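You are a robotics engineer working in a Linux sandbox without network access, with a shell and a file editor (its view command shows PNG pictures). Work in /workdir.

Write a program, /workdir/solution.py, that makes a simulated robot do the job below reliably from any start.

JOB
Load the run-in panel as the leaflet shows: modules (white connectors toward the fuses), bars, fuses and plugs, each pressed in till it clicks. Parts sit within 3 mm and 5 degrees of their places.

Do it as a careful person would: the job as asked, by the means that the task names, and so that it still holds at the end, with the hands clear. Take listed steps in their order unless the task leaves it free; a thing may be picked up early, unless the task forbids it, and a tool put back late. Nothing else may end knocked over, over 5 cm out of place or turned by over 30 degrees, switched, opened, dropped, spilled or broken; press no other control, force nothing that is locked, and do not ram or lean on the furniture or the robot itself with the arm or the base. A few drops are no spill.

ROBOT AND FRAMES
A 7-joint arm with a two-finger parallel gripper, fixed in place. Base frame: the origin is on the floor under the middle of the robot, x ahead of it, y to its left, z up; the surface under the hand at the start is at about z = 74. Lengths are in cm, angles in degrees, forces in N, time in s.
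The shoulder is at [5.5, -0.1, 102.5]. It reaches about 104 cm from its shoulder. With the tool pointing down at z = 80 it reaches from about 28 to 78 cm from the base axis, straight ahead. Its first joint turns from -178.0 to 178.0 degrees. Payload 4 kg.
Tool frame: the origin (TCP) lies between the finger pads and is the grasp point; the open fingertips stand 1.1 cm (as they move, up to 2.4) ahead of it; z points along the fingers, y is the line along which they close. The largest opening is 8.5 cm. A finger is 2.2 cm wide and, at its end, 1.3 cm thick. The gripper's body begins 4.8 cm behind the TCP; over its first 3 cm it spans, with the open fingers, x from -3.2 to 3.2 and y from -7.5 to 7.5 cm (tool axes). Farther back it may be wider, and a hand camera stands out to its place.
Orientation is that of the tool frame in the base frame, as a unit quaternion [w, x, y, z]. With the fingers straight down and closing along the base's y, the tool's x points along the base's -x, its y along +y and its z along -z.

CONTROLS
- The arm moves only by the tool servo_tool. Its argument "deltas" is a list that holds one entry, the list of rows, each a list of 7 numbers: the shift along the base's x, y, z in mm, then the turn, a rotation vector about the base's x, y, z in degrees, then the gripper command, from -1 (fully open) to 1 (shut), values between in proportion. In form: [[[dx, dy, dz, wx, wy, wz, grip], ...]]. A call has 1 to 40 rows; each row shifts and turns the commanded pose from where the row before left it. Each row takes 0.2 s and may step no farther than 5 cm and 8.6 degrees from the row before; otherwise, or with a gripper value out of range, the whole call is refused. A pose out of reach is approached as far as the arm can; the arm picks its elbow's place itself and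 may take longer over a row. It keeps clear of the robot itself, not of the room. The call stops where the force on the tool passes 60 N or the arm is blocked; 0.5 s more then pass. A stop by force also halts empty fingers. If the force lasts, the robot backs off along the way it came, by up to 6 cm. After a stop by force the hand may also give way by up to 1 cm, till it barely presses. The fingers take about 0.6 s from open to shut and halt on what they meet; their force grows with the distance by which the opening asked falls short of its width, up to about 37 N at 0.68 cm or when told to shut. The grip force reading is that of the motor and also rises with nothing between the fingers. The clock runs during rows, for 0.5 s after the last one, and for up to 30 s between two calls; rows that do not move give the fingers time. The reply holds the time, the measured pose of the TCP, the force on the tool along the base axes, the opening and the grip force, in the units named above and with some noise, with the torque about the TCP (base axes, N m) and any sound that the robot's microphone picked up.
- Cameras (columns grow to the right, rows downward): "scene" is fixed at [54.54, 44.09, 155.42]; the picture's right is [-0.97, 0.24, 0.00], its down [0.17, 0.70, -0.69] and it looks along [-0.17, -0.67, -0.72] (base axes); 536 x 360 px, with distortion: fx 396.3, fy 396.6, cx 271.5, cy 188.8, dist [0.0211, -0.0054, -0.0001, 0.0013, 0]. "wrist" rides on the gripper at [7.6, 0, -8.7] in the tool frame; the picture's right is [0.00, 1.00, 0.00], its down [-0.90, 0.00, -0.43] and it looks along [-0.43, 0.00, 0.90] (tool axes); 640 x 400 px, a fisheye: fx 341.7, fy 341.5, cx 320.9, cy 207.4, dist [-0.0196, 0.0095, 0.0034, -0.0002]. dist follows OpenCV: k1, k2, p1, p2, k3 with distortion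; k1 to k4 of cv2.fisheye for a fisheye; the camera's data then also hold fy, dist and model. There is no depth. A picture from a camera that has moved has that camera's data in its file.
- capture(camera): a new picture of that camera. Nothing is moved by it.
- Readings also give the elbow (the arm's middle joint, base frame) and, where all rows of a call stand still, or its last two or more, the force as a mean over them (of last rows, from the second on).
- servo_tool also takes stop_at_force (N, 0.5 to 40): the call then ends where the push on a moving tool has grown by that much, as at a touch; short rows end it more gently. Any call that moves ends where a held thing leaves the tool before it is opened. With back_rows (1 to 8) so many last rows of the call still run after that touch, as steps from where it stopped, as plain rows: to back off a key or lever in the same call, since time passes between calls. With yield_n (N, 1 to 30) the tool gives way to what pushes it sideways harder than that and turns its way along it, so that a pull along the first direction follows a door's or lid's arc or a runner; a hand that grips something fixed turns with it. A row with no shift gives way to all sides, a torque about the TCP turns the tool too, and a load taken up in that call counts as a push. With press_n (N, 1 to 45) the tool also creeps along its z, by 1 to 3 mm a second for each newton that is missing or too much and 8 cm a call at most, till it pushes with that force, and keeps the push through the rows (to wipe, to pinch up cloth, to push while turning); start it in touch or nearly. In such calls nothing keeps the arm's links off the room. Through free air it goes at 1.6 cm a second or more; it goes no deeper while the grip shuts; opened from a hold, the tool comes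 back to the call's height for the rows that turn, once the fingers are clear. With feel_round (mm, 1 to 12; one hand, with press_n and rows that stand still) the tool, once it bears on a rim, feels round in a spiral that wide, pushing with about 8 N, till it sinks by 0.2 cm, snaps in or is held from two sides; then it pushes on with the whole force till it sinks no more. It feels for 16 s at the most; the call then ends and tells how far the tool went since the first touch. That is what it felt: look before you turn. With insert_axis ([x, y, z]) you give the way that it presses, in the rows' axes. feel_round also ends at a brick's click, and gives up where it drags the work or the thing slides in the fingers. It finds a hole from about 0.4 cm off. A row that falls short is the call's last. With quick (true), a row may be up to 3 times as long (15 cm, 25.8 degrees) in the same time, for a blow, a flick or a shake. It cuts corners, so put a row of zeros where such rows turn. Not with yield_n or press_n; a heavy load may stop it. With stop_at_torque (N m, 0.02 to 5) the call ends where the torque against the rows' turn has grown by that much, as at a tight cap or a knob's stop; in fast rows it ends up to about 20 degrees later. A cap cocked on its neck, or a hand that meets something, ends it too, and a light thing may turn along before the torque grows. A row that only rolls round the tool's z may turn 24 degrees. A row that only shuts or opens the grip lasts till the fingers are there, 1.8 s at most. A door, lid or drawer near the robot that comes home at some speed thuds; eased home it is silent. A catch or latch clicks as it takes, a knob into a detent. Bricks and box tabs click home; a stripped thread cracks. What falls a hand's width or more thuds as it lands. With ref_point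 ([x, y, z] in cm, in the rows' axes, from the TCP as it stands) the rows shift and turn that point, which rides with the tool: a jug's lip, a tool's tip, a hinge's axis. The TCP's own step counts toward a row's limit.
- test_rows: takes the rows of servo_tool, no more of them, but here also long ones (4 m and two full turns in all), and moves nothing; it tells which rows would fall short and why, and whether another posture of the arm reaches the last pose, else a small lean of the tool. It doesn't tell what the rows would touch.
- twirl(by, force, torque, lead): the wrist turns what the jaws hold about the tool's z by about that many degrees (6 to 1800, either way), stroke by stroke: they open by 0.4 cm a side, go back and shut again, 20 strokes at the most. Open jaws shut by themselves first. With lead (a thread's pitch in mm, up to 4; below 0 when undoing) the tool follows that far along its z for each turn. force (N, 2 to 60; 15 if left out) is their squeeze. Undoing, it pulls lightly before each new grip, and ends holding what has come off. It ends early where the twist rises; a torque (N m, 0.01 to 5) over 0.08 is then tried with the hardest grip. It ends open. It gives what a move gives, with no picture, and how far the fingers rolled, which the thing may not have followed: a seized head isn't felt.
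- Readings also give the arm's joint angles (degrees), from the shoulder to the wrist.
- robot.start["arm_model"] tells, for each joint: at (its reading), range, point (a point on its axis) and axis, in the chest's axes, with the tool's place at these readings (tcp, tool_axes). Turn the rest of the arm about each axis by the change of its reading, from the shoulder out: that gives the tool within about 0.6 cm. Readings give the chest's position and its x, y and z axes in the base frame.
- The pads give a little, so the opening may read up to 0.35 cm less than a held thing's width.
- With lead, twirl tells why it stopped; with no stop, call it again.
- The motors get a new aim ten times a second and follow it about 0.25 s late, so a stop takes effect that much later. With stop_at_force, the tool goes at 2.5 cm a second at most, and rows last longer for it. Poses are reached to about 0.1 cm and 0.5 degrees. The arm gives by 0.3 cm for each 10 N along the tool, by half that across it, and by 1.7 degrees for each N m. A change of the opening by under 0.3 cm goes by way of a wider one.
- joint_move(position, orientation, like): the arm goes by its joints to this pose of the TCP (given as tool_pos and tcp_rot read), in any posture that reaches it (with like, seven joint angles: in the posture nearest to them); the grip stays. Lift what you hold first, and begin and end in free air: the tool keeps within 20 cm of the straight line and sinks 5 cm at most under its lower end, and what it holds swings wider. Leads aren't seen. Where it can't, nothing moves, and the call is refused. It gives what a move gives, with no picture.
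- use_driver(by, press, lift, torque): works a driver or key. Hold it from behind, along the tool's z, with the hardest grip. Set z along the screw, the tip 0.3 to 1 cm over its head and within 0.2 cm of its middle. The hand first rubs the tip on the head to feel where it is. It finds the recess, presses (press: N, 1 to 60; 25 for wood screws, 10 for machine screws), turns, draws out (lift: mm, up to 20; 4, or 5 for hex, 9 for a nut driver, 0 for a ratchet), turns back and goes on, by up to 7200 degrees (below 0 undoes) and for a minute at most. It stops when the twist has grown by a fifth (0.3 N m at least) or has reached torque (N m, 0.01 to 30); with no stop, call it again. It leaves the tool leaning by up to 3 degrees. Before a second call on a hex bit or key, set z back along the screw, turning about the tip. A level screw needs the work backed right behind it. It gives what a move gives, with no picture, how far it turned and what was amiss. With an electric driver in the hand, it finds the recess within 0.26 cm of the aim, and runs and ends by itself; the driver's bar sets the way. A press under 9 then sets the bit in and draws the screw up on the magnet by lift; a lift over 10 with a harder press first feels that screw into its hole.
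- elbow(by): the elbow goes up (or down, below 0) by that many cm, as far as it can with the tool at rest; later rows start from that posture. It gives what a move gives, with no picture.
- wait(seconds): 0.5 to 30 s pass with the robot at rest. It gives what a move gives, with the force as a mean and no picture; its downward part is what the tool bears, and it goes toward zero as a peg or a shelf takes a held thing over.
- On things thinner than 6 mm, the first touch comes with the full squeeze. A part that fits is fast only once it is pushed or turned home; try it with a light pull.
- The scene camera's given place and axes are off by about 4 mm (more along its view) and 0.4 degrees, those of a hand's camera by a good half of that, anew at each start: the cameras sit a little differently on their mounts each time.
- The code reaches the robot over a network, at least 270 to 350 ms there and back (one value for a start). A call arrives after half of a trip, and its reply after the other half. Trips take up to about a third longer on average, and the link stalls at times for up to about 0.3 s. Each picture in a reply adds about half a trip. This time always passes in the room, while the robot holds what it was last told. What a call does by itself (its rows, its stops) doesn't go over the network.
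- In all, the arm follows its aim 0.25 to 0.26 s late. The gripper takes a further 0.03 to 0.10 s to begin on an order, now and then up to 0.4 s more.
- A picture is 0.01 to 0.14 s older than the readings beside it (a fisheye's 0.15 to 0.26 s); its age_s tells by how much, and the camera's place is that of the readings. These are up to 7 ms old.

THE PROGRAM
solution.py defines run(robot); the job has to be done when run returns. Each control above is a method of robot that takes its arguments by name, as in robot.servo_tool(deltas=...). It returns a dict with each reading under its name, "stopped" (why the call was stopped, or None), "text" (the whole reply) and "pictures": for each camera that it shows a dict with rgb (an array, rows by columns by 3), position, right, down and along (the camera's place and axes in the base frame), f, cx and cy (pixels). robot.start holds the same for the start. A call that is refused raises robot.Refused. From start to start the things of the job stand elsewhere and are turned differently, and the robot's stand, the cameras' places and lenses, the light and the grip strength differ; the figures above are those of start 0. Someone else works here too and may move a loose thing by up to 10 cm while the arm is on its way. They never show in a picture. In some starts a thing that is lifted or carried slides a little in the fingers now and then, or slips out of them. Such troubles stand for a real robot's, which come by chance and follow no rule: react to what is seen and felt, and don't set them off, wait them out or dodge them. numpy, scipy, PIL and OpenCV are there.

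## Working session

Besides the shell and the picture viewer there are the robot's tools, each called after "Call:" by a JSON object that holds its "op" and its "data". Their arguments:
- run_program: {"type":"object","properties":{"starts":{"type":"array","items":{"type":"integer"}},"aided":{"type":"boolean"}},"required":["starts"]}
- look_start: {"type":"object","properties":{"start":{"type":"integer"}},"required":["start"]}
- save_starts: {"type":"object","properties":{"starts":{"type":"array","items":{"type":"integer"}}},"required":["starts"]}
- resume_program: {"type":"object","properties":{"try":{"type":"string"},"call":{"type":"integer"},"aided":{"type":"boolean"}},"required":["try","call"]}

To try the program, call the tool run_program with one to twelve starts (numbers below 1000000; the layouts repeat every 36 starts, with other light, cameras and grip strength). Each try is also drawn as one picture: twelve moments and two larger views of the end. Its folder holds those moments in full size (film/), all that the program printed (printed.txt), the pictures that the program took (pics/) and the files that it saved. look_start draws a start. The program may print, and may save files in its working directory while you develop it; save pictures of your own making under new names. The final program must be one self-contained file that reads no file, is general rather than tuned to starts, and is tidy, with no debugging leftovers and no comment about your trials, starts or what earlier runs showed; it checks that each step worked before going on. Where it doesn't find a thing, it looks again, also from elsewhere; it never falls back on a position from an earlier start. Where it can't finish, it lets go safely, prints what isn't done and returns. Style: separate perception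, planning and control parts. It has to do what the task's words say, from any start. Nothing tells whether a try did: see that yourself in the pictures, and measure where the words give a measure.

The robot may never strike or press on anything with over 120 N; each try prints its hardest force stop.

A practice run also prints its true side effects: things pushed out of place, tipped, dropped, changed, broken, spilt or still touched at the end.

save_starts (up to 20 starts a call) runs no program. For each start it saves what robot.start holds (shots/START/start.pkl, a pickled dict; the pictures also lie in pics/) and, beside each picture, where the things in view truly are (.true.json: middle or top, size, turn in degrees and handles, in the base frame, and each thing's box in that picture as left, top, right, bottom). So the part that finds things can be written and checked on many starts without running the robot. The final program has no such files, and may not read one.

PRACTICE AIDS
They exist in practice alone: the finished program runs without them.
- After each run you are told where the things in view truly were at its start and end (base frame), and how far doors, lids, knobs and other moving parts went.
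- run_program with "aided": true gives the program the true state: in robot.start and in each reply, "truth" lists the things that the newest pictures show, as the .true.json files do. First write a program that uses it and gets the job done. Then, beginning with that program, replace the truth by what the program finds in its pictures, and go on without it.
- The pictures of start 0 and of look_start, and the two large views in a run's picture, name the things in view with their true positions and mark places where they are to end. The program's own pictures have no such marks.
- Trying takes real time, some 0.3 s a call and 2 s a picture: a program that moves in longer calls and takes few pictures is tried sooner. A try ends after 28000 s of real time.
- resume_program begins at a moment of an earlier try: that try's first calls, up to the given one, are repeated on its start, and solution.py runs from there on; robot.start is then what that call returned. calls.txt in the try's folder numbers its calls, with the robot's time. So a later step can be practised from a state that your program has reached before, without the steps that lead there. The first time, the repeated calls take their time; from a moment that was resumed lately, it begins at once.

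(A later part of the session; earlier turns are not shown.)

View /workdir/v/a.png

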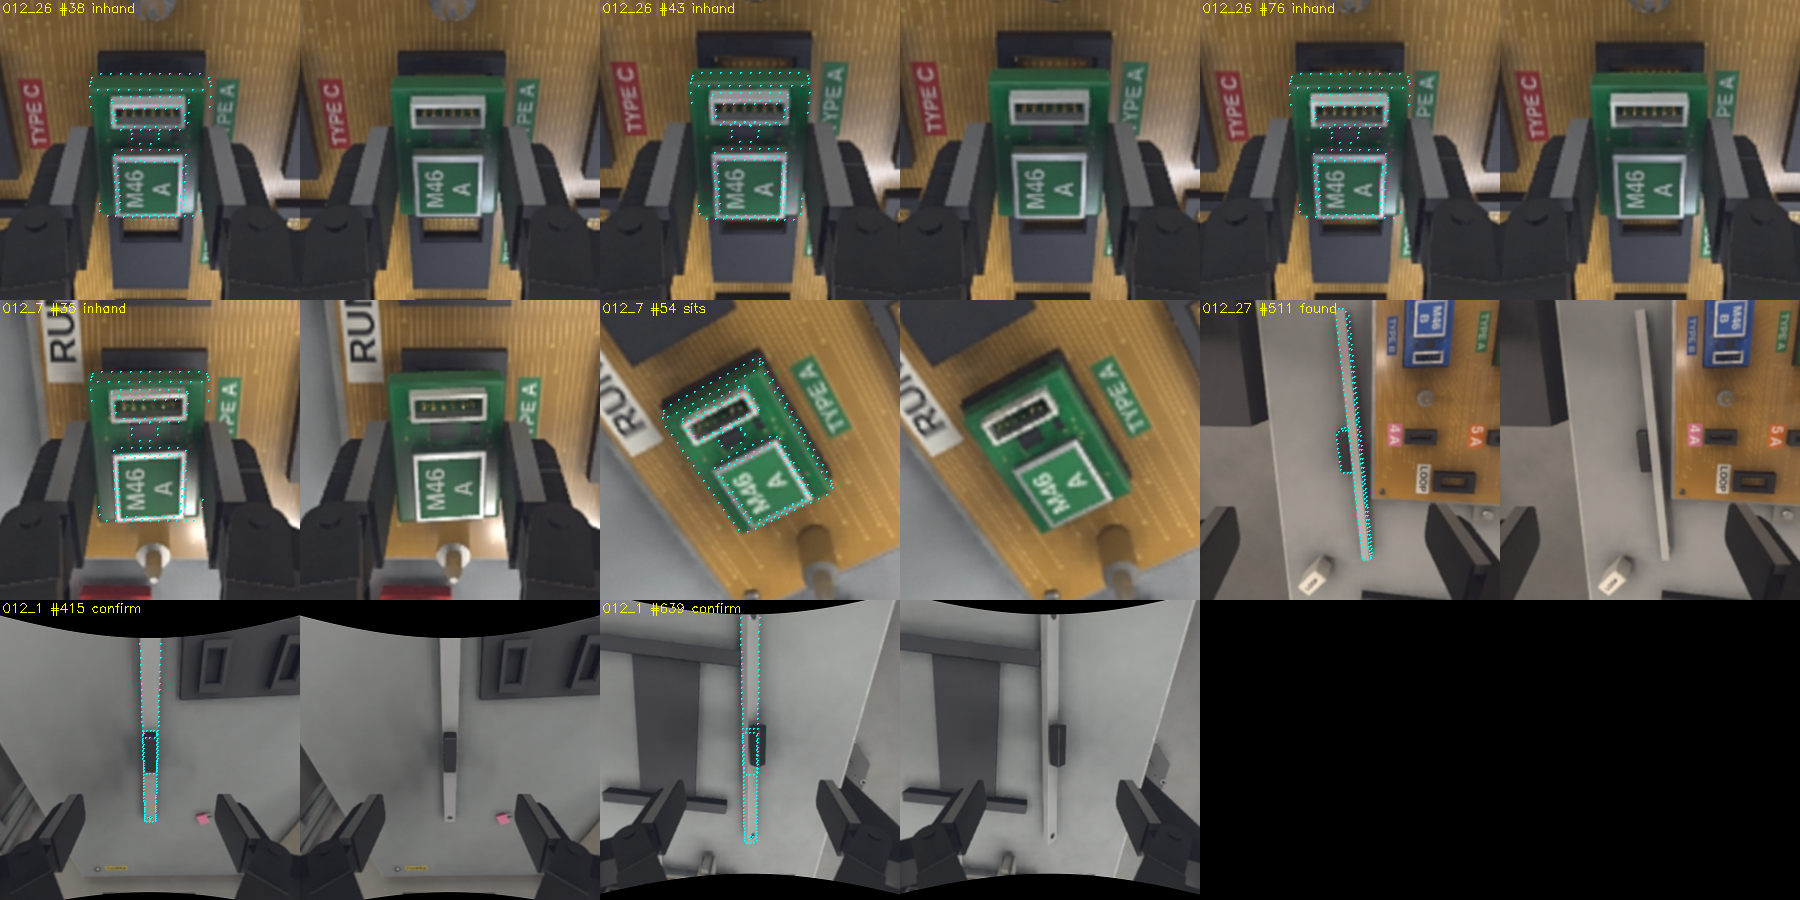

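```bash
cd /workdir && wc -l src/* && cat build.sh
```

```text
  102 src/10_geometry.py
  224 src/20_models.py
  184 src/30_view.py
  130 src/40_fit.py
  138 src/50_fixtures.py
  179 src/60_parts.py
  101 src/65_world.py
  200 src/70_reach.py
  244 src/75_grasps.py
   95 src/80_arm.py
   88 src/85_scout.py
  296 src/90_job.py
 1981 total
#!/bin/bash
cd /workdir; cat src/[0-9]*.py > dev/sol.py; python3 -m py_compile dev/sol.py || exit 1
if [ "$1" = final ]; then cp dev/sol.py solution.py; elif [ -n "$1" ]; then cat dev/sol.py "$1" > solution.py; fi
```

```bash
cd /workdir && cat src/10_geometry.py src/20_models.py src/30_view.py
```

```text
"""Loads the run-in panel: modules, hold-down bars, fuses and plugs.

The file has five parts: geometry, models of the things, perception, planning
and control.  Lengths are in cm, angles in degrees, forces in N.  A pose is a
4 x 4 matrix that takes a thing's own frame to the base frame.
"""
import itertools
import re
from dataclasses import dataclass
from typing import NamedTuple

import cv2
import numpy as np
from scipy.optimize import linear_sum_assignment
from scipy.spatial import cKDTree
from scipy.spatial.transform import Rotation

# =============================================================================
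# Geometry
# =============================================================================

X, Y, Z = np.eye(3)


def turn(rotvec):
    """The rotation matrix (or matrices) of a rotation vector in degrees."""
    return Rotation.from_rotvec(rotvec, degrees=True).as_matrix()


def rotvec_of(rotation):
    return Rotation.from_matrix(rotation).as_rotvec(degrees=True)


def pose_of(rotation=None, position=(0, 0, 0)):
    rotation = np.eye(3) if rotation is None else rotation
    position = np.asarray(position, float)
    pose = np.zeros(np.broadcast_shapes(rotation.shape[:-2], position.shape[:-1]) + (4, 4))
    pose[..., :3, :3], pose[..., :3, 3], pose[..., 3, 3] = rotation, position, 1
    return pose


def inverse(pose):
    back = np.swapaxes(pose[..., :3, :3], -1, -2)
    return pose_of(back, -(back @ pose[..., :3, 3:])[..., 0])


def carry(pose, points):
    """Points given in a thing's frame, as the pose (or each of many) places them."""
    points = np.asarray(points, float)
    if pose.ndim == 2:
        return points @ pose[:3, :3].T + pose[:3, 3]
    if points.ndim == 1:
        return pose[..., :3, :3] @ points + pose[..., :3, 3]
    return np.swapaxes((pose[:, :3].reshape(-1, 4) @ np.c_[points, np.ones(len(points))].T).reshape(len(pose), 3, -1), 1, 2)


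def shifted(pose, shift):
    moved = np.array(pose)
    moved[..., :3, 3] += shift
    return moved


def gap_between(a, b):
    """Distance and angle from one pose to another."""
    return length(a[:3, 3] - b[:3, 3]), length(rotvec_of(a[:3, :3] @ b[:3, :3].T))


def heading(vector):
    return np.degrees(np.arctan2(vector[1], vector[0]))


def angle_between(a, b):
    return np.degrees(np.arccos(np.clip(dot(unit(a), unit(b)), -1, 1)))


def dot(a, b):
    return np.einsum("...i,...i->...", a, b)


def length(vectors):
    return np.sqrt(dot(vectors, vectors))


def unit(vectors):
    return vectors / (length(vectors)[..., None] + 1e-12)


def upended(up):
    """The least turn that brings the direction `up` to the vertical."""
    axis = np.cross(up, Z) if np.abs(up[:2]).max() > 1e-6 else X
    return turn(unit(axis) * angle_between(up, Z))


def spread(low, high, step):
    """Evenly spaced values from low to high, both included, at most step apart."""
    return np.linspace(low, high, int(np.ceil((high - low) / step - 1e-6)) + 1)


def lattice(*axes):
    return np.stack(np.meshgrid(*axes, indexing="ij"), -1).reshape(-1, len(axes))


# =============================================================================
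# Models of the things, as painted boxes
# =============================================================================

def corners(spans):
    """Boxes given as (x0, x1, y0, y1, z0, z1), as pairs of their lowest and highest corners."""
    return np.array(spans, float).reshape(-1, 3, 2).transpose(0, 2, 1)


class Shape:
    """A rigid thing made of boxes (paint, x0, x1, y0, y1, z0, z1) in its own frame.

    Its edges are sampled every `step` cm for fitting to pictures.  `solids` are
    further boxes that take up room but make no edge worth looking for.
    """

    def __init__(self, boxes, step, solids=()):
        self.paints = [box[0] for box in boxes]
        self.boxes = corners([box[1:] for box in boxes])
        self.solids = corners([box[1:] for box in boxes] + list(solids))
        self.low, self.high = self.solids[:, 0].min(0), self.solids[:, 1].max(0)
        self.centre = (self.low + self.high) / 2
        self.radius = np.linalg.norm(self.high - self.low) / 2
        self.outline = np.unique(np.vstack([lattice(*(spread(*span, 2.0) for span in box.T)) for box in self.solids
                                            if np.ptp(box, axis=0).min() > 0.09]), axis=0)
        self.edge_points, self.edge_tangents = self._sample_edges(step)
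        self.surfaces = {}

    def _sample_edges(self, step):
        points, tangents = [], []
        for box, axis in itertools.product(self.boxes, range(3)):
            low, high = box[:, axis]
            if high - low < 0.3:
                continue
            count = max(1, round((high - low) / step))
            axes = list(box.T)
            axes[axis] = low + 0.08 + (high - low - 0.16) * (np.arange(count) + 0.5) / count
            points.append(lattice(*axes))
            tangents.append(np.tile(np.eye(3)[axis], (4 * count, 1)))
        return np.vstack(points), np.vstack(tangents)

    def surface(self, step):
        """Points on the faces of all its boxes."""
        if step not in self.surfaces:
            faces = [lattice(*(span if other == axis else spread(*span, step) for other, span in enumerate(box.T)))
                     for box in self.solids for axis in range(3)]
            self.surfaces[step] = np.vstack(faces).astype(np.float32)
        return self.surfaces[step]

    def patches(self, step):
        """Its outer faces cut into small patches: their middles, their normals times their areas, their paints."""
        middles, normals, paints = [], [], []
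        for (box, paint), axis, side in itertools.product(zip(self.boxes, self.paints), range(3), range(2)):
            size = box[1] - box[0]
            counts = np.where(np.arange(3) == axis, 1, np.ceil(size / step)).astype(int)
            axes = [low + span * (np.arange(count) + 0.5) / count for low, span, count in zip(box[0], size, counts)]
            axes[axis] = box[side, axis:axis + 1]
            points, normal = lattice(*axes), np.eye(3)[axis] * (2 * side - 1)
            area = size.prod() / size[axis] / len(points)
            points = points[(self.depth(points + 0.002 * normal) < 0) & (area > 0.004)]
            middles.append(points)
            normals.append(np.tile(normal * area, (len(points), 1)))
            paints += [paint] * len(points)
        return np.vstack(middles), np.vstack(normals), np.array(paints)

    def depth(self, points):
        """How deep points lie inside the thing; below zero outside it."""
        inside = np.minimum(points[..., None, :] - self.solids[:, 0],
                            self.solids[:, 1] - points[..., None, :])
        return inside.min(-1).max(-1)


def block(paint, x, y, half_x, half_y, z0, z1):
    return (paint, x - half_x, x + half_x, y - half_y, y + half_y, z0, z1)


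def decal(paint, x, y, half_x, half_y, z):
    return block(paint, x, y, half_x, half_y, z, z + 0.004)


def module_shape(colour):
    """Its +x end carries the white connector, and under that the tongue."""
    return Shape([block(colour, 0, 0, 2.3, 1.6, 0, 0.87),
                  block("pale", -0.8, 0, 1.12, 1.02, 0.87, 1.3),
                  decal(colour, -0.8, 0, 1.02, 0.92, 1.3),
                  block("pale", 1.72, 0, 0.37, 1.0, 0.87, 1.35),
                  decal("hollow", 1.72, 0, 0.28, 0.91, 1.35),
                  block("hollow", 0.86, 0.14, 0.27, 0.37, 0.87, 0.95),
                  block("dark", 1.2, 0, 0.45, 1.05, -0.48, 0)], 0.3)


def fuse_shape(colour):
    return Shape([block(colour, 0, 0, 0.25, 0.94, 0, 1.23),
                  block("metal", 0, 0.47, 0.05, 0.23, -0.64, 0),
                  block("metal", 0, -0.47, 0.05, 0.23, -0.64, 0)], 0.14)


def plug_shape(colour):
    return Shape([block(colour, 0, 0, 0.77, 1.57, 0.03, 2.37),
                  block("dark", 0, 0, 0.38, 0.98, -0.6, 0.03)], 0.25)


def bar_shape(_):
    return Shape([block("metal", 0, 0, 11.7, 0.69, 0, 0.8),
                  block("dark", 0, 0, 2.0, 0.59, 0.8, 1.97),
                  decal("hole", 10.8, 0, 0.27, 0.27, 0.8),
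                  decal("hole", -10.8, 0, 0.27, 0.27, 0.8)], 0.45)


@dataclass(eq=False)
class Kind:
    """What the parts of one sort have in common."""

    name: str
    shape: callable     # gives the Shape for a colour
    holds: list         # per way to hold it: the axis of the jaws, the box between them, and a penalty
    press: tuple        # the point on top where it is pressed home
    entry: float        # how far above its seat it first meets the panel
    lying: float        # about how high its colour shows as it lies on the bench
    rests: np.ndarray   # the directions of its frame that can point up as it lies, the usual one first
    stable: int         # how many of these, from the first on, it may be put down in
    symmetric: bool = True

    def twins(self, pose):
        """The poses in which it looks the same."""
        return [pose, pose @ pose_of(turn(Z * 180))][:1 + self.symmetric]


MODULE_BODY = (-2.3, 2.3, -1.6, 1.6, 0, 0.87)
BAR_HANDLE = (-2.0, 2.0, -0.59, 0.59, 0.8, 1.97)
FUSE_BODY = (-0.25, 0.25, -0.94, 0.94, 0, 1.23)
PLUG_BODY = (-0.77, 0.77, -1.57, 1.57, 0.03, 2.37)

MODULE = Kind("module", module_shape, [(1, MODULE_BODY, 0), (0, MODULE_BODY, 0.4)], (1.2, 0, 1.35), 0.5, 1.0,
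              unit(np.array([(0.145, 0, 1), Y, -Y, X, -X, -Z])), 5, symmetric=False)
BAR = Kind("bar", bar_shape, [(1, BAR_HANDLE, 0), (0, BAR_HANDLE, 1.0)], (0, 0, 1.97), 1.25, 0.8, np.array([Z, Y]), 2)
FUSE = Kind("fuse", fuse_shape, [(1, FUSE_BODY, 0), (0, FUSE_BODY, 0), (2, FUSE_BODY[:4] + (-0.64, 1.23), 1.0)],
            (0, 0, 1.23), 0.65, 0.45, np.array([X, Y, Z, -Z]), 1)
PLUG = Kind("plug", plug_shape, [(0, PLUG_BODY, 0), (1, PLUG_BODY, 0.2)], (0, 0, 2.37), 0.6, 2.2,
            np.array([Z, X, Y, -Z]), 2)

# The leaflet's steps, in their order: the kind of part, and its colours.
STEPS = [(MODULE, ["green"] * 3), (MODULE, ["blue"] * 3), (MODULE, ["red"] * 3),
         (BAR, ["metal"] * 3), (FUSE, ["pink", "orange", "purple"]), (PLUG, ["white", "yellow"])]

# The panel's frame lies on the board under the middle module, x toward the fuses.
BOARD_HEIGHT = 1.4
ROWS = (-6.6, 0, 6.6)
POST_X, POST_SHOULDER = 10.8, 2.0
# Per socket: kind, middle, half size and height; then the middle and half size of its label.
SOCKETS = ([(MODULE, (x, y, 2.4, 1.7, 0.55), (x, y - 2.63, 1.39, 0.3))
            for y in ROWS for x in (-6.2, 0, 6.2)]
           + [(FUSE, (14.1, y, 0.6, 1.3, 0.76), (14.1, y - 2.18, 1.0, 0.53)) for y in ROWS]
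           + [(PLUG, (18.1, y, 0.9, 1.7, 0.66), (18.1, y - 2.39, 1.42, 0.45)) for y in (-3.6, 3.6)])
PANEL = Shape(
    [block("tan", 3.8, 0, 16.37, 10.37, -0.16, 0), decal("label", 0, 9.6, 5.0, 0.62, 0)]
    + [block("dark", *body[:4], 0, body[4]) for _, body, _ in SOCKETS]
    + [decal("label", *label, 0) for _, _, label in SOCKETS], 1.0,
    solids=[(-13.1, 20.7, -10.9, 10.9, -BOARD_HEIGHT, -0.1), (-15.3, 22.9, -1.2, 1.2, -BOARD_HEIGHT, -1.0),
            (-14.7, 22.3, -0.5, 0.5, -1.0, -0.6)]
    + [block("", x, y, 0.35, 0.35, 0, 0.25)[1:] for x in (-11.9, 19.5) for y in (-9.7, 9.7)]
    + [block("", x, y, half, half, 0, top)[1:] for x in (-POST_X, POST_X) for y in ROWS
       for half, top in ((0.6, POST_SHOULDER), (0.3, 3.2))])

# The bench: about how high it is, and in the panel's frame its extent and spots to survey it from.
BENCH_HEIGHT = 74.0
BENCH_X, BENCH_Y = (-58.0, 65.0), (-21.5, 48.0)
SURVEY_SPOTS = [(-16, -8), (-40, -6), (-38, 18), (-12, 17), (18, 17), (46, 20), (48, -4), (24, -8)]
OTHER_SPOTS = [(0, -12), (-28, -12), (-50, 4), (-48, 28), (-24, 12), (4, 8), (32, 30), (56, 30), (56, 6), (38, -12)]

# The emptied module carrier, fuse stand and bar rest.
RACKS = [Shape([block("dark", 0, 0, 9.7, 9.1, 0, 0.7)]
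               + [block("dark", x, y, 2.4, 1.7, 0.7, 1.25) for x in (-6.4, 0, 6.4) for y in (-6, 0, 6)], 1.0),
         Shape([block("dark", 0, 0, 11, 2.6, 0, 0.58)]
               + [block("dark", x, 0, 0.6, 1.3, 0.58, 1.38) for x in (-9.2, -5.2, -1.2)]
               + [block("dark", x, 0, 0.9, 1.7, 0.58, 1.33) for x in (3.65, 8.85)], 0.8),
         Shape([block("dark", 0, 0, 6.9, 3, 0, 0.4)]
               + [block("dark", x, 0, 0.6, 6.6, 0, 1.2) for x in (-7.5, 7.5)], 0.8)]

# The leaflet's frame lies at the middle of its lower edge, y up the sheet.
LEAFLET_LEAN = 61.0
LEAFLET = Shape([block("pale", 0, 15, 21, 15, -0.3, 0)], 2.0)

# ---- The hand, in the tool's frame ----

CAMERA_AT = np.array([7.6, 0, -8.7])
FULL_GAP = 8.5
PAD_HALF_WIDTH = 1.1
DOWN = np.diag([-1.0, 1.0, -1.0])


def fingertip(gap):
    """How far the fingertips stand ahead of the TCP; they swing forward as they shut."""
    return np.sqrt(5.7 ** 2 - (gap / 2 - 0.5) ** 2) - 3.2


def finger_outlines(gap):
    """Clouds of points whose outlines cover what the hand's camera sees of the fingers."""
    inner, tip = gap / 2, fingertip(gap)
    pad = np.vstack([lattice((-1.1, 1.1), (inner, inner + 0.75), (tip, tip - 3.8)),
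                     lattice((-0.8, 0.8), [inner + 1.3], (tip - 0.7, tip - 3.8))])
    link = lattice((-1.4, 1.4), (inner + 0.5, inner + 2.3), (tip - 3.0, tip - 4.6))
    knuckle = lattice((-2.0, 2.0), (0.5 * inner + 0.5, inner + 3.6), (tip - 4.2, -4.8, -8.0))
    return [cloud * [1, side, 1] for cloud in (pad, link, knuckle) for side in (-1, 1)]


def finger_boxes(gap):
    """Both fingers, as boxes that widen from the pads back to the knuckles."""
    inner, tip = gap / 2, fingertip(gap)
    boxes = []
    for half_x, y0, y1, z0, z1 in ((PAD_HALF_WIDTH, inner, inner + 1.3, tip - 3.8, tip),
                                   (0.8, inner + 1.0, inner + 1.75, tip - 3.8, tip - 1.5),
                                   (2.0, inner + 0.3, inner + 2.3, -4.8, tip - 3.8),
                                   (1.4, inner + 1.0, inner + 3.4, -4.8, tip - 4.6)):
        boxes += [("dark", -half_x, half_x, y0, y1, z0, z1), ("dark", -half_x, half_x, -y1, -y0, z0, z1)]
    return boxes


PALM_BOXES = [block("dark", 0, 0, 3.2, 3.8, -7.8, -4.8), block("dark", 0, 0, 2.0, 7.5, -10.5, -4.8)]
WRIST_BOXES = [block("dark", 0, 0, 4.3, 4.3, -14, -7.8), block("dark", -5.0, 0, 1.5, 2.0, -14, -8),
               block("dark", 8.0, 0, 2.2, 1.8, -13, -7.8), block("pale", 5.5, 0, 3.0, 4.8, -19, -13.5),
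               block("pale", 0, 0, 4.8, 4.8, -25, -14), block("pale", 0, 0, 6.0, 6.0, -36, -25)]


# =============================================================================
# Perception: pictures
# =============================================================================

# Per paint: hue, how far the hue may stray, and the least saturation.
HUES = {"red": (357, 15, 0.35), "green": (148, 35, 0.3), "blue": (218, 22, 0.35),
        "pink": (337, 16, 0.17), "orange": (19, 10, 0.42), "purple": (274, 24, 0.27),
        "yellow": (51, 10, 0.42), "tan": (36, 11, 0.33)}
# Per paint without a hue: how much brighter than the bench it is, at the least and for certain.
COLOURLESS = {"white": (1.05, 1.3), "metal": (0.98, 1.2)}


def ramp(values, low, high):
    return np.clip((values - low) / (high - low), 0, 1)


class Tints:
    """Tells how well an array of colours goes with each paint, from 0 to 1."""

    def __init__(self, colours):
        hsv = cv2.cvtColor(np.float32(colours).reshape(1, -1, 3), cv2.COLOR_RGB2HSV) if colours.size else colours
        self.hue, self.saturation, self.value = np.moveaxis(hsv.reshape(colours.shape), -1, 0)

    def __call__(self, paint):
        hue, saturation, value = self.hue, self.saturation, self.value
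        if paint in HUES:
            middle, width, least = HUES[paint]
            # Glare makes a colour brighter and paler.
            least = least * (1 - 0.55 * ramp(value, 0.9, 1.3))
            return (ramp(np.abs((hue - middle + 180) % 360 - 180), 1.4 * width, 0.8 * width)
                    * ramp(saturation, 0.6 * least, 1.2 * least) * ramp(value * saturation, 0.05, 0.12))
        neutral = ramp(saturation, 0.42, 0.22)
        if paint == "dark":
            return ramp(value, 0.72, 0.52) * ramp(value * saturation, 0.22, 0.12)
        if paint == "white":
            return neutral * ramp(value, 0.55, 0.75)
        if paint == "pale":
            return ramp(saturation, 0.6, 0.3) * ramp(value, 0.4, 0.65)
        if paint == "metal":
            return neutral * ramp(value, 0.3, 0.5)
        if paint in ("hollow", "hole"):
            return ramp(value, 1.1, 0.75)
        return np.ones_like(value)


def lookup(image, pixels, interpolation=cv2.INTER_LINEAR):
    """The image's values at an array of (column, row) places; zero outside it."""
    count = pixels.size // 2
    width = max(1, min(count, 4096))
    rows = -(-max(count, 1) // width)
    places = np.zeros((rows * width, 2), np.float32)
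    places[:count] = pixels.reshape(-1, 2)
    values = cv2.remap(image, places.reshape(rows, width, 2), None, interpolation)
    return values.reshape((-1,) + image.shape[2:])[:count].reshape(pixels.shape[:-1] + image.shape[2:])


def cast(boxes, origin, rays):
    """Per ray: the distance to the first box that it meets, that box and the axis of the face."""
    slope = 1 / np.where(np.abs(rays) < 1e-9, 1e-9, rays).T[:, :, None]
    a, b = ((boxes[:, side] - origin).T[:, None] * slope for side in (0, 1))
    enter = np.minimum(a, b)
    near = enter.max(0)
    near[(near > np.maximum(a, b).min(0)) | (near < 0)] = np.inf
    first = np.arange(len(rays)), near.argmin(1)
    return near[first], np.where(np.isfinite(near[first]), first[1], -1), enter[:, first[0], first[1]].argmax(0)


class Lens:
    """Maps between a camera's own frame and its pixels."""

    def __init__(self, picture):
        self.focal = np.array([picture["f"], picture.get("fy", picture["f"])])
        self.middle = np.array([picture["cx"], picture["cy"]])
        self.dist = np.array(picture.get("dist", np.zeros(5)), float)
        self.fisheye = picture.get("model") == "fisheye"
        self.size = np.array(picture["rgb"].shape[1::-1])

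    def project(self, points):
        x, y, depth = points[..., 0], points[..., 1], points[..., 2]
        if self.fisheye:
            k1, k2, k3, k4 = self.dist
            radius = np.sqrt(x * x + y * y) + 1e-9
            angle = np.minimum(np.arctan2(radius, depth), 1.5)
            square = angle * angle
            factor = angle / radius * (1 + square * (k1 + square * (k2 + square * (k3 + square * k4))))
            x, y = x * factor, y * factor
        else:
            k1, k2, p1, p2, k3 = self.dist
            x, y = (np.clip(side / np.maximum(depth, 1e-3), -1.5, 1.5) for side in (x, y))
            square = x * x + y * y
            factor = 1 + square * (k1 + square * (k2 + square * k3)) + 2 * (p2 * x + p1 * y)
            x, y = x * factor + p2 * square, y * factor + p1 * square
        return np.stack([x * self.focal[0] + self.middle[0], y * self.focal[1] + self.middle[1]], -1)

    def rays(self, pixels):
        matrix = np.array([[self.focal[0], 0, self.middle[0]], [0, self.focal[1], self.middle[1]], Z])
        undistort = cv2.fisheye.undistortPoints if self.fisheye else cv2.undistortPoints
        plane = undistort(np.array(pixels, float).reshape(-1, 1, 2), matrix, self.dist)[:, 0]
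        return unit(np.c_[plane, np.ones(len(plane))]).reshape(np.shape(pixels)[:-1] + (3,))


class View:
    """One picture and the place of its camera.

    A view of the hand's camera also has the tool's pose and the fingers' gap.
    `mount` is the correction that calibration has found for the camera's given place.
    """

    def __init__(self, picture, tool=None, gap=FULL_GAP, mount=None):
        axes = np.array([picture[name] for name in ("right", "down", "along")], float).T
        self.given = pose_of(Rotation.from_matrix(axes).as_matrix(), picture["position"])
        self.lens, self.tool, self.gap = Lens(picture), tool, gap
        self.rgb = np.ascontiguousarray(picture["rgb"][..., :3])
        self.grey = self._bench_colour()
        self.backdrop = self._bench_light()
        self.remount(np.eye(4) if mount is None else mount)

    def remount(self, mount):
        self.pose = self.given @ mount
        self.eye = self.pose[:3, 3]
        self.room = self._unmasked()

    def _bench_colour(self):
        pixels = self.rgb[::4, ::4].reshape(-1, 3).astype(np.float32) + 1
        light = pixels.mean(1)
        grey = (np.ptp(pixels, axis=1) < 0.25 * light) & (light > 0.55 * np.percentile(light, 85))
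        if grey.mean() < 0.03:
            return np.full(3, np.percentile(light, 75), np.float32)
        return np.median(pixels[grey] / light[grey, None], 0) * np.median(light[grey])

    def _bench_light(self):
        """How bright the bare bench is across the picture, at an eighth of its size."""
        tints = Tints(cv2.resize(self.rgb, None, fx=1 / 8, fy=1 / 8, interpolation=cv2.INTER_AREA) / self.grey)
        light = 1.0
        for slack in (0.3, 0.18, 0.12):
            bare = np.float32((tints.saturation < 0.12) & (np.abs(tints.value / light - 1) < slack)) + 1e-3
            light = cv2.GaussianBlur(bare * np.maximum(tints.value, 0.75), (0, 0), 4) / cv2.GaussianBlur(bare, (0, 0), 4)
        return light

    def _unmasked(self):
        """One where the picture shows the room, zero on the fingers and at its border."""
        mask = np.zeros(self.rgb.shape[:2], np.uint8)
        mask[3:-3, 3:-3] = 1
        for cloud in finger_outlines(self.gap) if self.tool is not None else []:
            outline = cv2.convexHull(np.round(self.project(carry(self.tool, cloud))).astype(np.int32))
            cv2.fillConvexPoly(mask, outline, 0)
            cv2.polylines(mask, [outline], True, 0, 3)
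        return mask

    def project(self, points):
        return self.lens.project((points - self.eye) @ self.pose[:3, :3])

    def slopes(self, points):
        """The pixels of points, and how they change with each of a point's coordinates."""
        pixels = self.project(points[..., None, :] + np.vstack([np.zeros(3), 0.01 * np.eye(3)]))
        return pixels[..., 0, :], (pixels[..., 1:, :] - pixels[..., :1, :]) / 0.01

    def rays(self, pixels):
        return self.lens.rays(pixels) @ self.pose[:3, :3].T

    def on_plane(self, pixels, height):
        rays = self.rays(pixels)
        return self.eye + rays * (height - self.eye[2]) / np.minimum(rays[..., 2:], -1e-3)

    def scale_at(self, point):
        """Pixels per cm there."""
        return self.lens.focal[0] / length(point - self.eye)

    def shows(self, pixels):
        return lookup(self.room, pixels, cv2.INTER_NEAREST) > 0

    def colours(self, pixels, interpolation=cv2.INTER_LINEAR):
        """White-balanced colours, with the bench at a brightness of about one."""
        return lookup(self.rgb, pixels, interpolation) / self.grey

    def evidence(self, paint, pixels):
        """From -1 to 1, whether these pixels show a paint; white and metal count where they outshine the bench."""
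        tints = Tints(self.colours(pixels))
        if paint not in COLOURLESS:
            return 2 * tints(paint) - 1
        shine = tints.value / np.maximum(lookup(self.backdrop, (pixels + 0.5) / 8 - 0.5), 0.75)
        return 2 * ramp(shine, *COLOURLESS[paint]) * ramp(tints.saturation, 0.35, 0.2) - 1
```

```bash
cd /workdir && cat src/40_fit.py src/50_fixtures.py
```

```text
# =============================================================================
# Perception: fitting the edges of a shape to pictures
# =============================================================================

# Paints that stand out from whatever lies behind them.
DISTINCT = set(HUES) | {"dark"}


class Edges:
    """The edges that a shape shows to one view at a pose, and the paints on both their sides."""

    def __init__(self, shape, pose, view, hidden=None):
        self.view = view
        eye = carry(inverse(pose), view.eye)
        points, tangents = shape.edge_points, shape.edge_tangents
        rays = unit(points - eye)
        keep = (view.shows(view.project(carry(pose, points))) & (np.abs(dot(rays, tangents)) < 0.95)
                & (cast(shape.boxes, eye, rays)[0] > length(points - eye) - 0.02))
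        if hidden is not None:
            keep[keep] = ~hidden(view, carry(pose, points[keep]))
        points, tangents, rays = points[keep], tangents[keep], rays[keep]
        across = unit(np.cross(tangents, rays)) * 0.6 / view.lens.focal[0]
        (_, box_a, face_a), (_, box_b, face_b) = (cast(shape.boxes, eye, rays + side * across) for side in (-1, 1))
        names = np.array(shape.paints + [""])
        real = (names[box_a] != names[box_b]) | (face_a != face_b) & (box_a >= 0)
        self.points, self.tangents = points[real], tangents[real]
        self.sides = names[box_a][real], names[box_b][real]
        # An edge between two faces of one paint may be too faint to see.
        self.worth = np.where(self.sides[0] == self.sides[1], 0.35, 1.0)

    def measure(self, pose, reach):
        """Looks across each edge, `reach` pixels each way, for the step that suits it best.

        Sets `offsets` (pixels from each edge to its step), `merit` (how much the step is to be
        trusted) and `gains` (pixels that the edge moves that way per cm along each base axis).
        """
        view, self.places = self.view, carry(pose, self.points)
        pixels, slopes = view.slopes(self.places)
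        along = unit(np.einsum("ni,nij->nj", self.tangents @ pose[:3, :3].T, slopes))
        normals = along[:, ::-1] * [1, -1]
        self.gains = dot(slopes, normals[:, None])
        offsets = np.arange(-np.ceil(reach) - 2, np.ceil(reach) + 2.01, 0.5)
        line = pixels[:, None] + offsets[:, None] * normals[:, None]
        interpolation = cv2.INTER_CUBIC if reach <= 2 else cv2.INTER_LINEAR
        profile = sum(view.colours(line + side * along[:, None], interpolation) for side in (-0.7, 0.7)) / 2
        slope = length(profile[:, 4:] - profile[:, :-4]) / 2
        before, step, after = slope[:, :-2], slope[:, 1:-1], slope[:, 2:]
        place = offsets[3:-3] + 0.25 * np.clip((before - after) / (before - 2 * step + after - 1e-9), -1, 1)
        peaks = np.nonzero((step >= before) & (step > after))
        merit = np.zeros(step.shape)
        merit[peaks] = (step[peaks] / (step[peaks] + 0.04) * np.exp(-2 * (place[peaks] / reach) ** 2)
                        * self._suits(profile[:, :-6][peaks], peaks[0], 0) * self._suits(profile[:, 6:][peaks], peaks[0], 1)
                        * view.shows(line[:, 3:-3][peaks]))
        best = np.arange(len(pixels)), merit.argmax(1)
        self.offsets, self.merit = place[best], merit[best]
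        return self

    def _suits(self, colours, rows, side):
        """How well the colours on one side of these edges go with what should be there."""
        own, other, tints = self.sides[side], self.sides[1 - side], Tints(colours)
        suits = np.ones(len(rows))
        for name in set(own) - {""}:
            suits = np.where((own == name)[rows], 0.1 + 0.9 * tints(name), suits)
        for name in set(other) & DISTINCT:
            suits = np.where(((other == name) & (own == ""))[rows], 1 - 0.8 * tints(name), suits)
        return suits

    def response(self, frame):
        """Pixels that each edge moves per cm along, and per degree about, the axes of a frame."""
        levers = np.cross(self.places - frame[:3, 3], self.gains)
        return np.hstack([self.gains @ frame[:3, :3], np.radians(levers @ frame[:3, :3])])


def nudged(pose, step):
    """The pose after a small shift and turn (six numbers) in its own frame."""
    return pose @ pose_of(turn(step[3:]), step[:3])


def solve(edges, responses, reaches, step, spreads):
    """Robust least squares: carries a step on to put the edges where they were found, within about `spreads`."""
    scales = np.concatenate([np.full(len(e.points), reach / 2) for e, reach in zip(edges, reaches)])
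    slopes, offsets = np.vstack(responses) / scales[:, None], np.concatenate([e.offsets for e in edges]) / scales
    merit, change = np.concatenate([e.merit * e.worth for e in edges]), np.zeros(len(step))
    for _ in range(6):
        weight = merit / (1 + 4 * (offsets - slopes @ change) ** 2)
        normal = slopes.T @ (slopes * weight[:, None]) + np.diag(np.power(spreads, -2.0))
        change = np.linalg.solve(normal, slopes.T @ (weight * offsets) - step / np.square(spreads))
    return step + change


def support(shape, pose, views, hidden=None):
    """The share of the shape's edges that the views bear out at this pose."""
    edges = [Edges(shape, pose, view, hidden).measure(pose, 2.0) for view in views]
    return sum(e.merit @ e.worth for e in edges) / (sum(e.worth.sum() for e in edges) + 5)


def fit(shape, pose, views, spreads, reach=0.6, hidden=None, axes=None):
    """The pose near the given one at which the shape's edges lie on those in the views.

    `spreads` tells how far it may be off along and about each of the `axes` (its own, if none are
    given), `reach` how many cm an edge may be off at first.
    """
    frame = pose_of(pose[:3, :3] if axes is None else axes, carry(pose, shape.centre))
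    relative, step = inverse(frame) @ pose, np.zeros(6)
    for shares in ((1, 0.7, 0.45), (0.25, 0.12, 0)) if reach > 0.25 else ((1, 0.5, 0),):
        edges = [Edges(shape, pose, view, hidden) for view in views]
        for share in shares:
            reaches = [max(2.0, share * reach * view.scale_at(frame[:3, 3])) for view in views]
            responses = [e.measure(pose, r).response(nudged(frame, step)) for e, r in zip(edges, reaches)]
            step = solve(edges, responses, reaches, step, spreads)
            pose = nudged(frame, step) @ relative
    return pose


def calibrate(panel, views):
    """The level panel's pose and the hand camera's mount, from views of the panel from different sides."""
    spreads = (2, 2, 1, 0.003, 0.003, 3, 0.4, 0.4, 0.4, 0.5, 0.5, 0.5)
    step = np.zeros(12)
    for reach in (12, 9, 6, 4, 3, 2, 2):
        pose = nudged(panel, step[:6])
        for view in views:
            view.remount(nudged(np.eye(4), step[6:]))
        edges = [Edges(PANEL, pose, view).measure(pose, reach) for view in views]
        responses = [np.hstack([e.response(pose), -e.response(e.view.pose)]) for e in edges]
        step = solve(edges, responses, [reach] * len(views), step, spreads)
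    for view in views:
        view.remount(nudged(np.eye(4), step[6:]))
    return nudged(panel, step[:6]), nudged(np.eye(4), step[6:])


# =============================================================================
# Perception: the panel, its labels, the racks and the leaflet
# =============================================================================

class Plan:
    """A grid of cells laid on a level plane: pictures as they would be from straight above."""

    def __init__(self, frame, xs, ys, cell):
        self.frame, self.cell = frame, cell
        flat = lattice(np.arange(*xs, cell), np.arange(*ys, cell))
        self.points = carry(frame, np.c_[flat, np.zeros(len(flat))]).reshape(len(np.arange(*xs, cell)), -1, 3)

    def mean(self, views, paint, hidden=None):
        """The views' evidence for a paint in each cell, near views counting for more; NaN where none shows it."""
        total, weights = np.zeros((2,) + self.points.shape[:2], np.float32)
        for view in views:
            distance = length(self.points - view.eye)
            cells = np.nonzero(distance < 2.2 * (view.eye[2] - self.points[..., 2]))
            pixels = view.project(self.points[cells])
            weight = view.shows(pixels) * (30 / distance[cells]) ** 4
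            if hidden is not None:
                weight *= ~hidden(view, self.points[cells])
            total[cells] += weight * view.evidence(paint, pixels)
            weights[cells] += weight
        return total / np.where(weights > 0, weights, np.nan)

    def peaks(self, scores, apart, least):
        """The cells with the highest scores, in order, each some way from those before it."""
        scores = np.nan_to_num(scores, nan=-1)
        while scores.max() > least:
            cell = np.unravel_index(scores.argmax(), scores.shape)
            yield cell
            scores[length((self.points - self.points[cell])[..., :2]) < apart] = -1

    def matches(self, values, pattern, radius, yaws, least):
        """Poses at which `pattern`, a function of a thing's own points, fits the values; the best first."""
        steps = np.arange(-int(radius / self.cell), int(radius / self.cell) + 1) * self.cell
        offsets = lattice(steps, steps, [0])
        values = np.nan_to_num(values)
        best, best_yaw = np.full(values.shape, -1.0), np.zeros(values.shape)
        for yaw in yaws:
            kernel = pattern(offsets @ turn(Z * yaw)).reshape(len(steps), -1).astype(np.float32)
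            score = cv2.filter2D(values, -1, kernel / np.abs(kernel).sum(), borderType=cv2.BORDER_CONSTANT)
            best_yaw[score > best] = yaw
            best = np.maximum(best, score)
        for cell in self.peaks(best, 2.5, least):
            yield pose_of(self.frame[:3, :3] @ turn(Z * best_yaw[cell]), self.points[cell])


def sharpest(views, point, count):
    """The few views that show a point best."""
    ring = point + 1.5 * turn(Z * np.arange(0, 360, 60)[:, None])[:, 0]
    merits = np.array([view.shows(view.project(ring)).mean() ** 2 * view.scale_at(point) for view in views])
    return [views[i] for i in np.argsort(-merits)[:count] if merits[i] > 0.3 * merits.max()]


def covers(boxes, points, margin=0.0):
    """Whether points lie over any of the boxes."""
    flat = points[..., None, :2]
    return ((flat > boxes[:, 0, :2] - margin) & (flat < boxes[:, 1, :2] + margin)).all(-1).any(-1)


def find_panel(views, plan, yaws):
    """The panel's rough pose by its tan board, or None."""
    board, sockets = PANEL.boxes[:1], PANEL.boxes[np.array(PANEL.paints) == "dark"]

    def pattern(points):
        return 2.0 * (covers(board, points) & ~covers(sockets, points)) - covers(board, points, 2.5)

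    return next(plan.matches(plan.mean(views, "tan"), pattern, 27, yaws, 0.35), None)


def find_racks(bench, views):
    """The dark racks that stand on the bench, as (shape, pose)."""
    plan = Plan(shifted(bench, 0.7 * Z), BENCH_X, (BENCH_Y[0], 35), 0.4)
    dark = plan.mean(views, "dark")
    dark[covers(PANEL.solids, carry(inverse(bench), plan.points))] = -1
    racks = []
    for shape in RACKS:
        def pattern(points):
            return 2.0 * covers(shape.boxes, points) - covers(shape.boxes, points, 1.2)

        for pose in itertools.islice(plan.matches(dark, pattern, shape.radius + 2, np.arange(-88, 90, 4), 0.15), 4):
            near = sharpest(views, pose[:3, 3], 3)
            pose = fit(shape, shifted(pose, -0.7 * Z), near, (1, 1, 0.001, 0.001, 0.001, 3), 1.0)
            if support(shape, pose, near) > 0.33:
                dark[covers(shape.boxes, carry(inverse(pose), plan.points), 0.4)] = -1
                racks.append((shape, pose))
                break
    return racks


def find_leaflet(bench, views):
    """The pose at which the outline of the sheet parts bright paper from what lies behind it."""
    half, height = LEAFLET.high[:2]
    across, up = spread(2 - half, half - 2, 2.5), spread(2, height - 2, 2)
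    rim = np.vstack([lattice(across, [0, height], [0]), lattice([-half, half], up, [0])])
    inward = -np.sign(rim - LEAFLET.centre) * (np.abs(rim - LEAFLET.centre) > [half - 1, height / 2 - 1, 1])
    best = np.array([[3.0, 28.0, 0.0]])
    for reach, step, band in (((14, 10, 14), (1, 1, 2), 0.8), ((1, 0.75, 1.5), (0.33, 0.25, 0.5), 0.45)):
        trials = (best[:, None] + lattice(*(spread(-r, r, s) for r, s in zip(reach, step)))).reshape(-1, 3)
        poses = bench @ pose_of(turn(Z * trials[:, 2:]) @ turn(X * LEAFLET_LEAN), trials * [1, 1, 0] + 0.4 * Z)
        score = 0
        for view in views:
            inside, outside = (view.project(carry(poses, rim + side * band * inward)) for side in (1, -1))
            contrast = (view.colours(inside) - view.colours(outside))[..., 0]
            score = score + (np.clip(contrast, -0.2, 0.2) * view.shows(inside) * view.shows(outside)).sum(1)
        best = trials[np.argsort(-score)[:12]]
    return poses[score.argmax()]


@dataclass(eq=False)
class Seat:
    """Where a part of some kind and colour is to end, and the box of its label in the panel's frame."""

    kind: Kind
    colour: str
    pose: np.ndarray
    label: np.ndarray = None


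def read_labels(panel, views):
    """The seats of all parts, each colour read off the label by its socket."""
    seats = [Seat(BAR, "metal", panel @ pose_of(None, (0, y, POST_SHOULDER))) for y in ROWS]
    for kind in (MODULE, FUSE, PLUG):
        colours = [colour for step_kind, step in STEPS if step_kind is kind for colour in step]
        sockets = [socket[1:] for socket in SOCKETS if socket[0] is kind]
        likeness = np.zeros((len(sockets), len(colours)))
        for row, (_, (x, y, half_x, half_y)) in enumerate(sockets):
            patch = Plan(panel, (x - 0.9 * half_x, x + 0.9 * half_x), (y - 0.6 * half_y, y + 0.7 * half_y), 0.1)
            for column, colour in enumerate(colours):
                likeness[row, column] = np.nan_to_num(patch.mean(views, colour), nan=-1).mean()
        for row, column in zip(*linear_sum_assignment(likeness, maximize=True)):
            (x, y, _, _, top), label = sockets[row]
            seats.append(Seat(kind, colours[column], panel @ pose_of(None, (x, y, top)), corners([decal("", *label, 0)[1:]])))
    return seats
```

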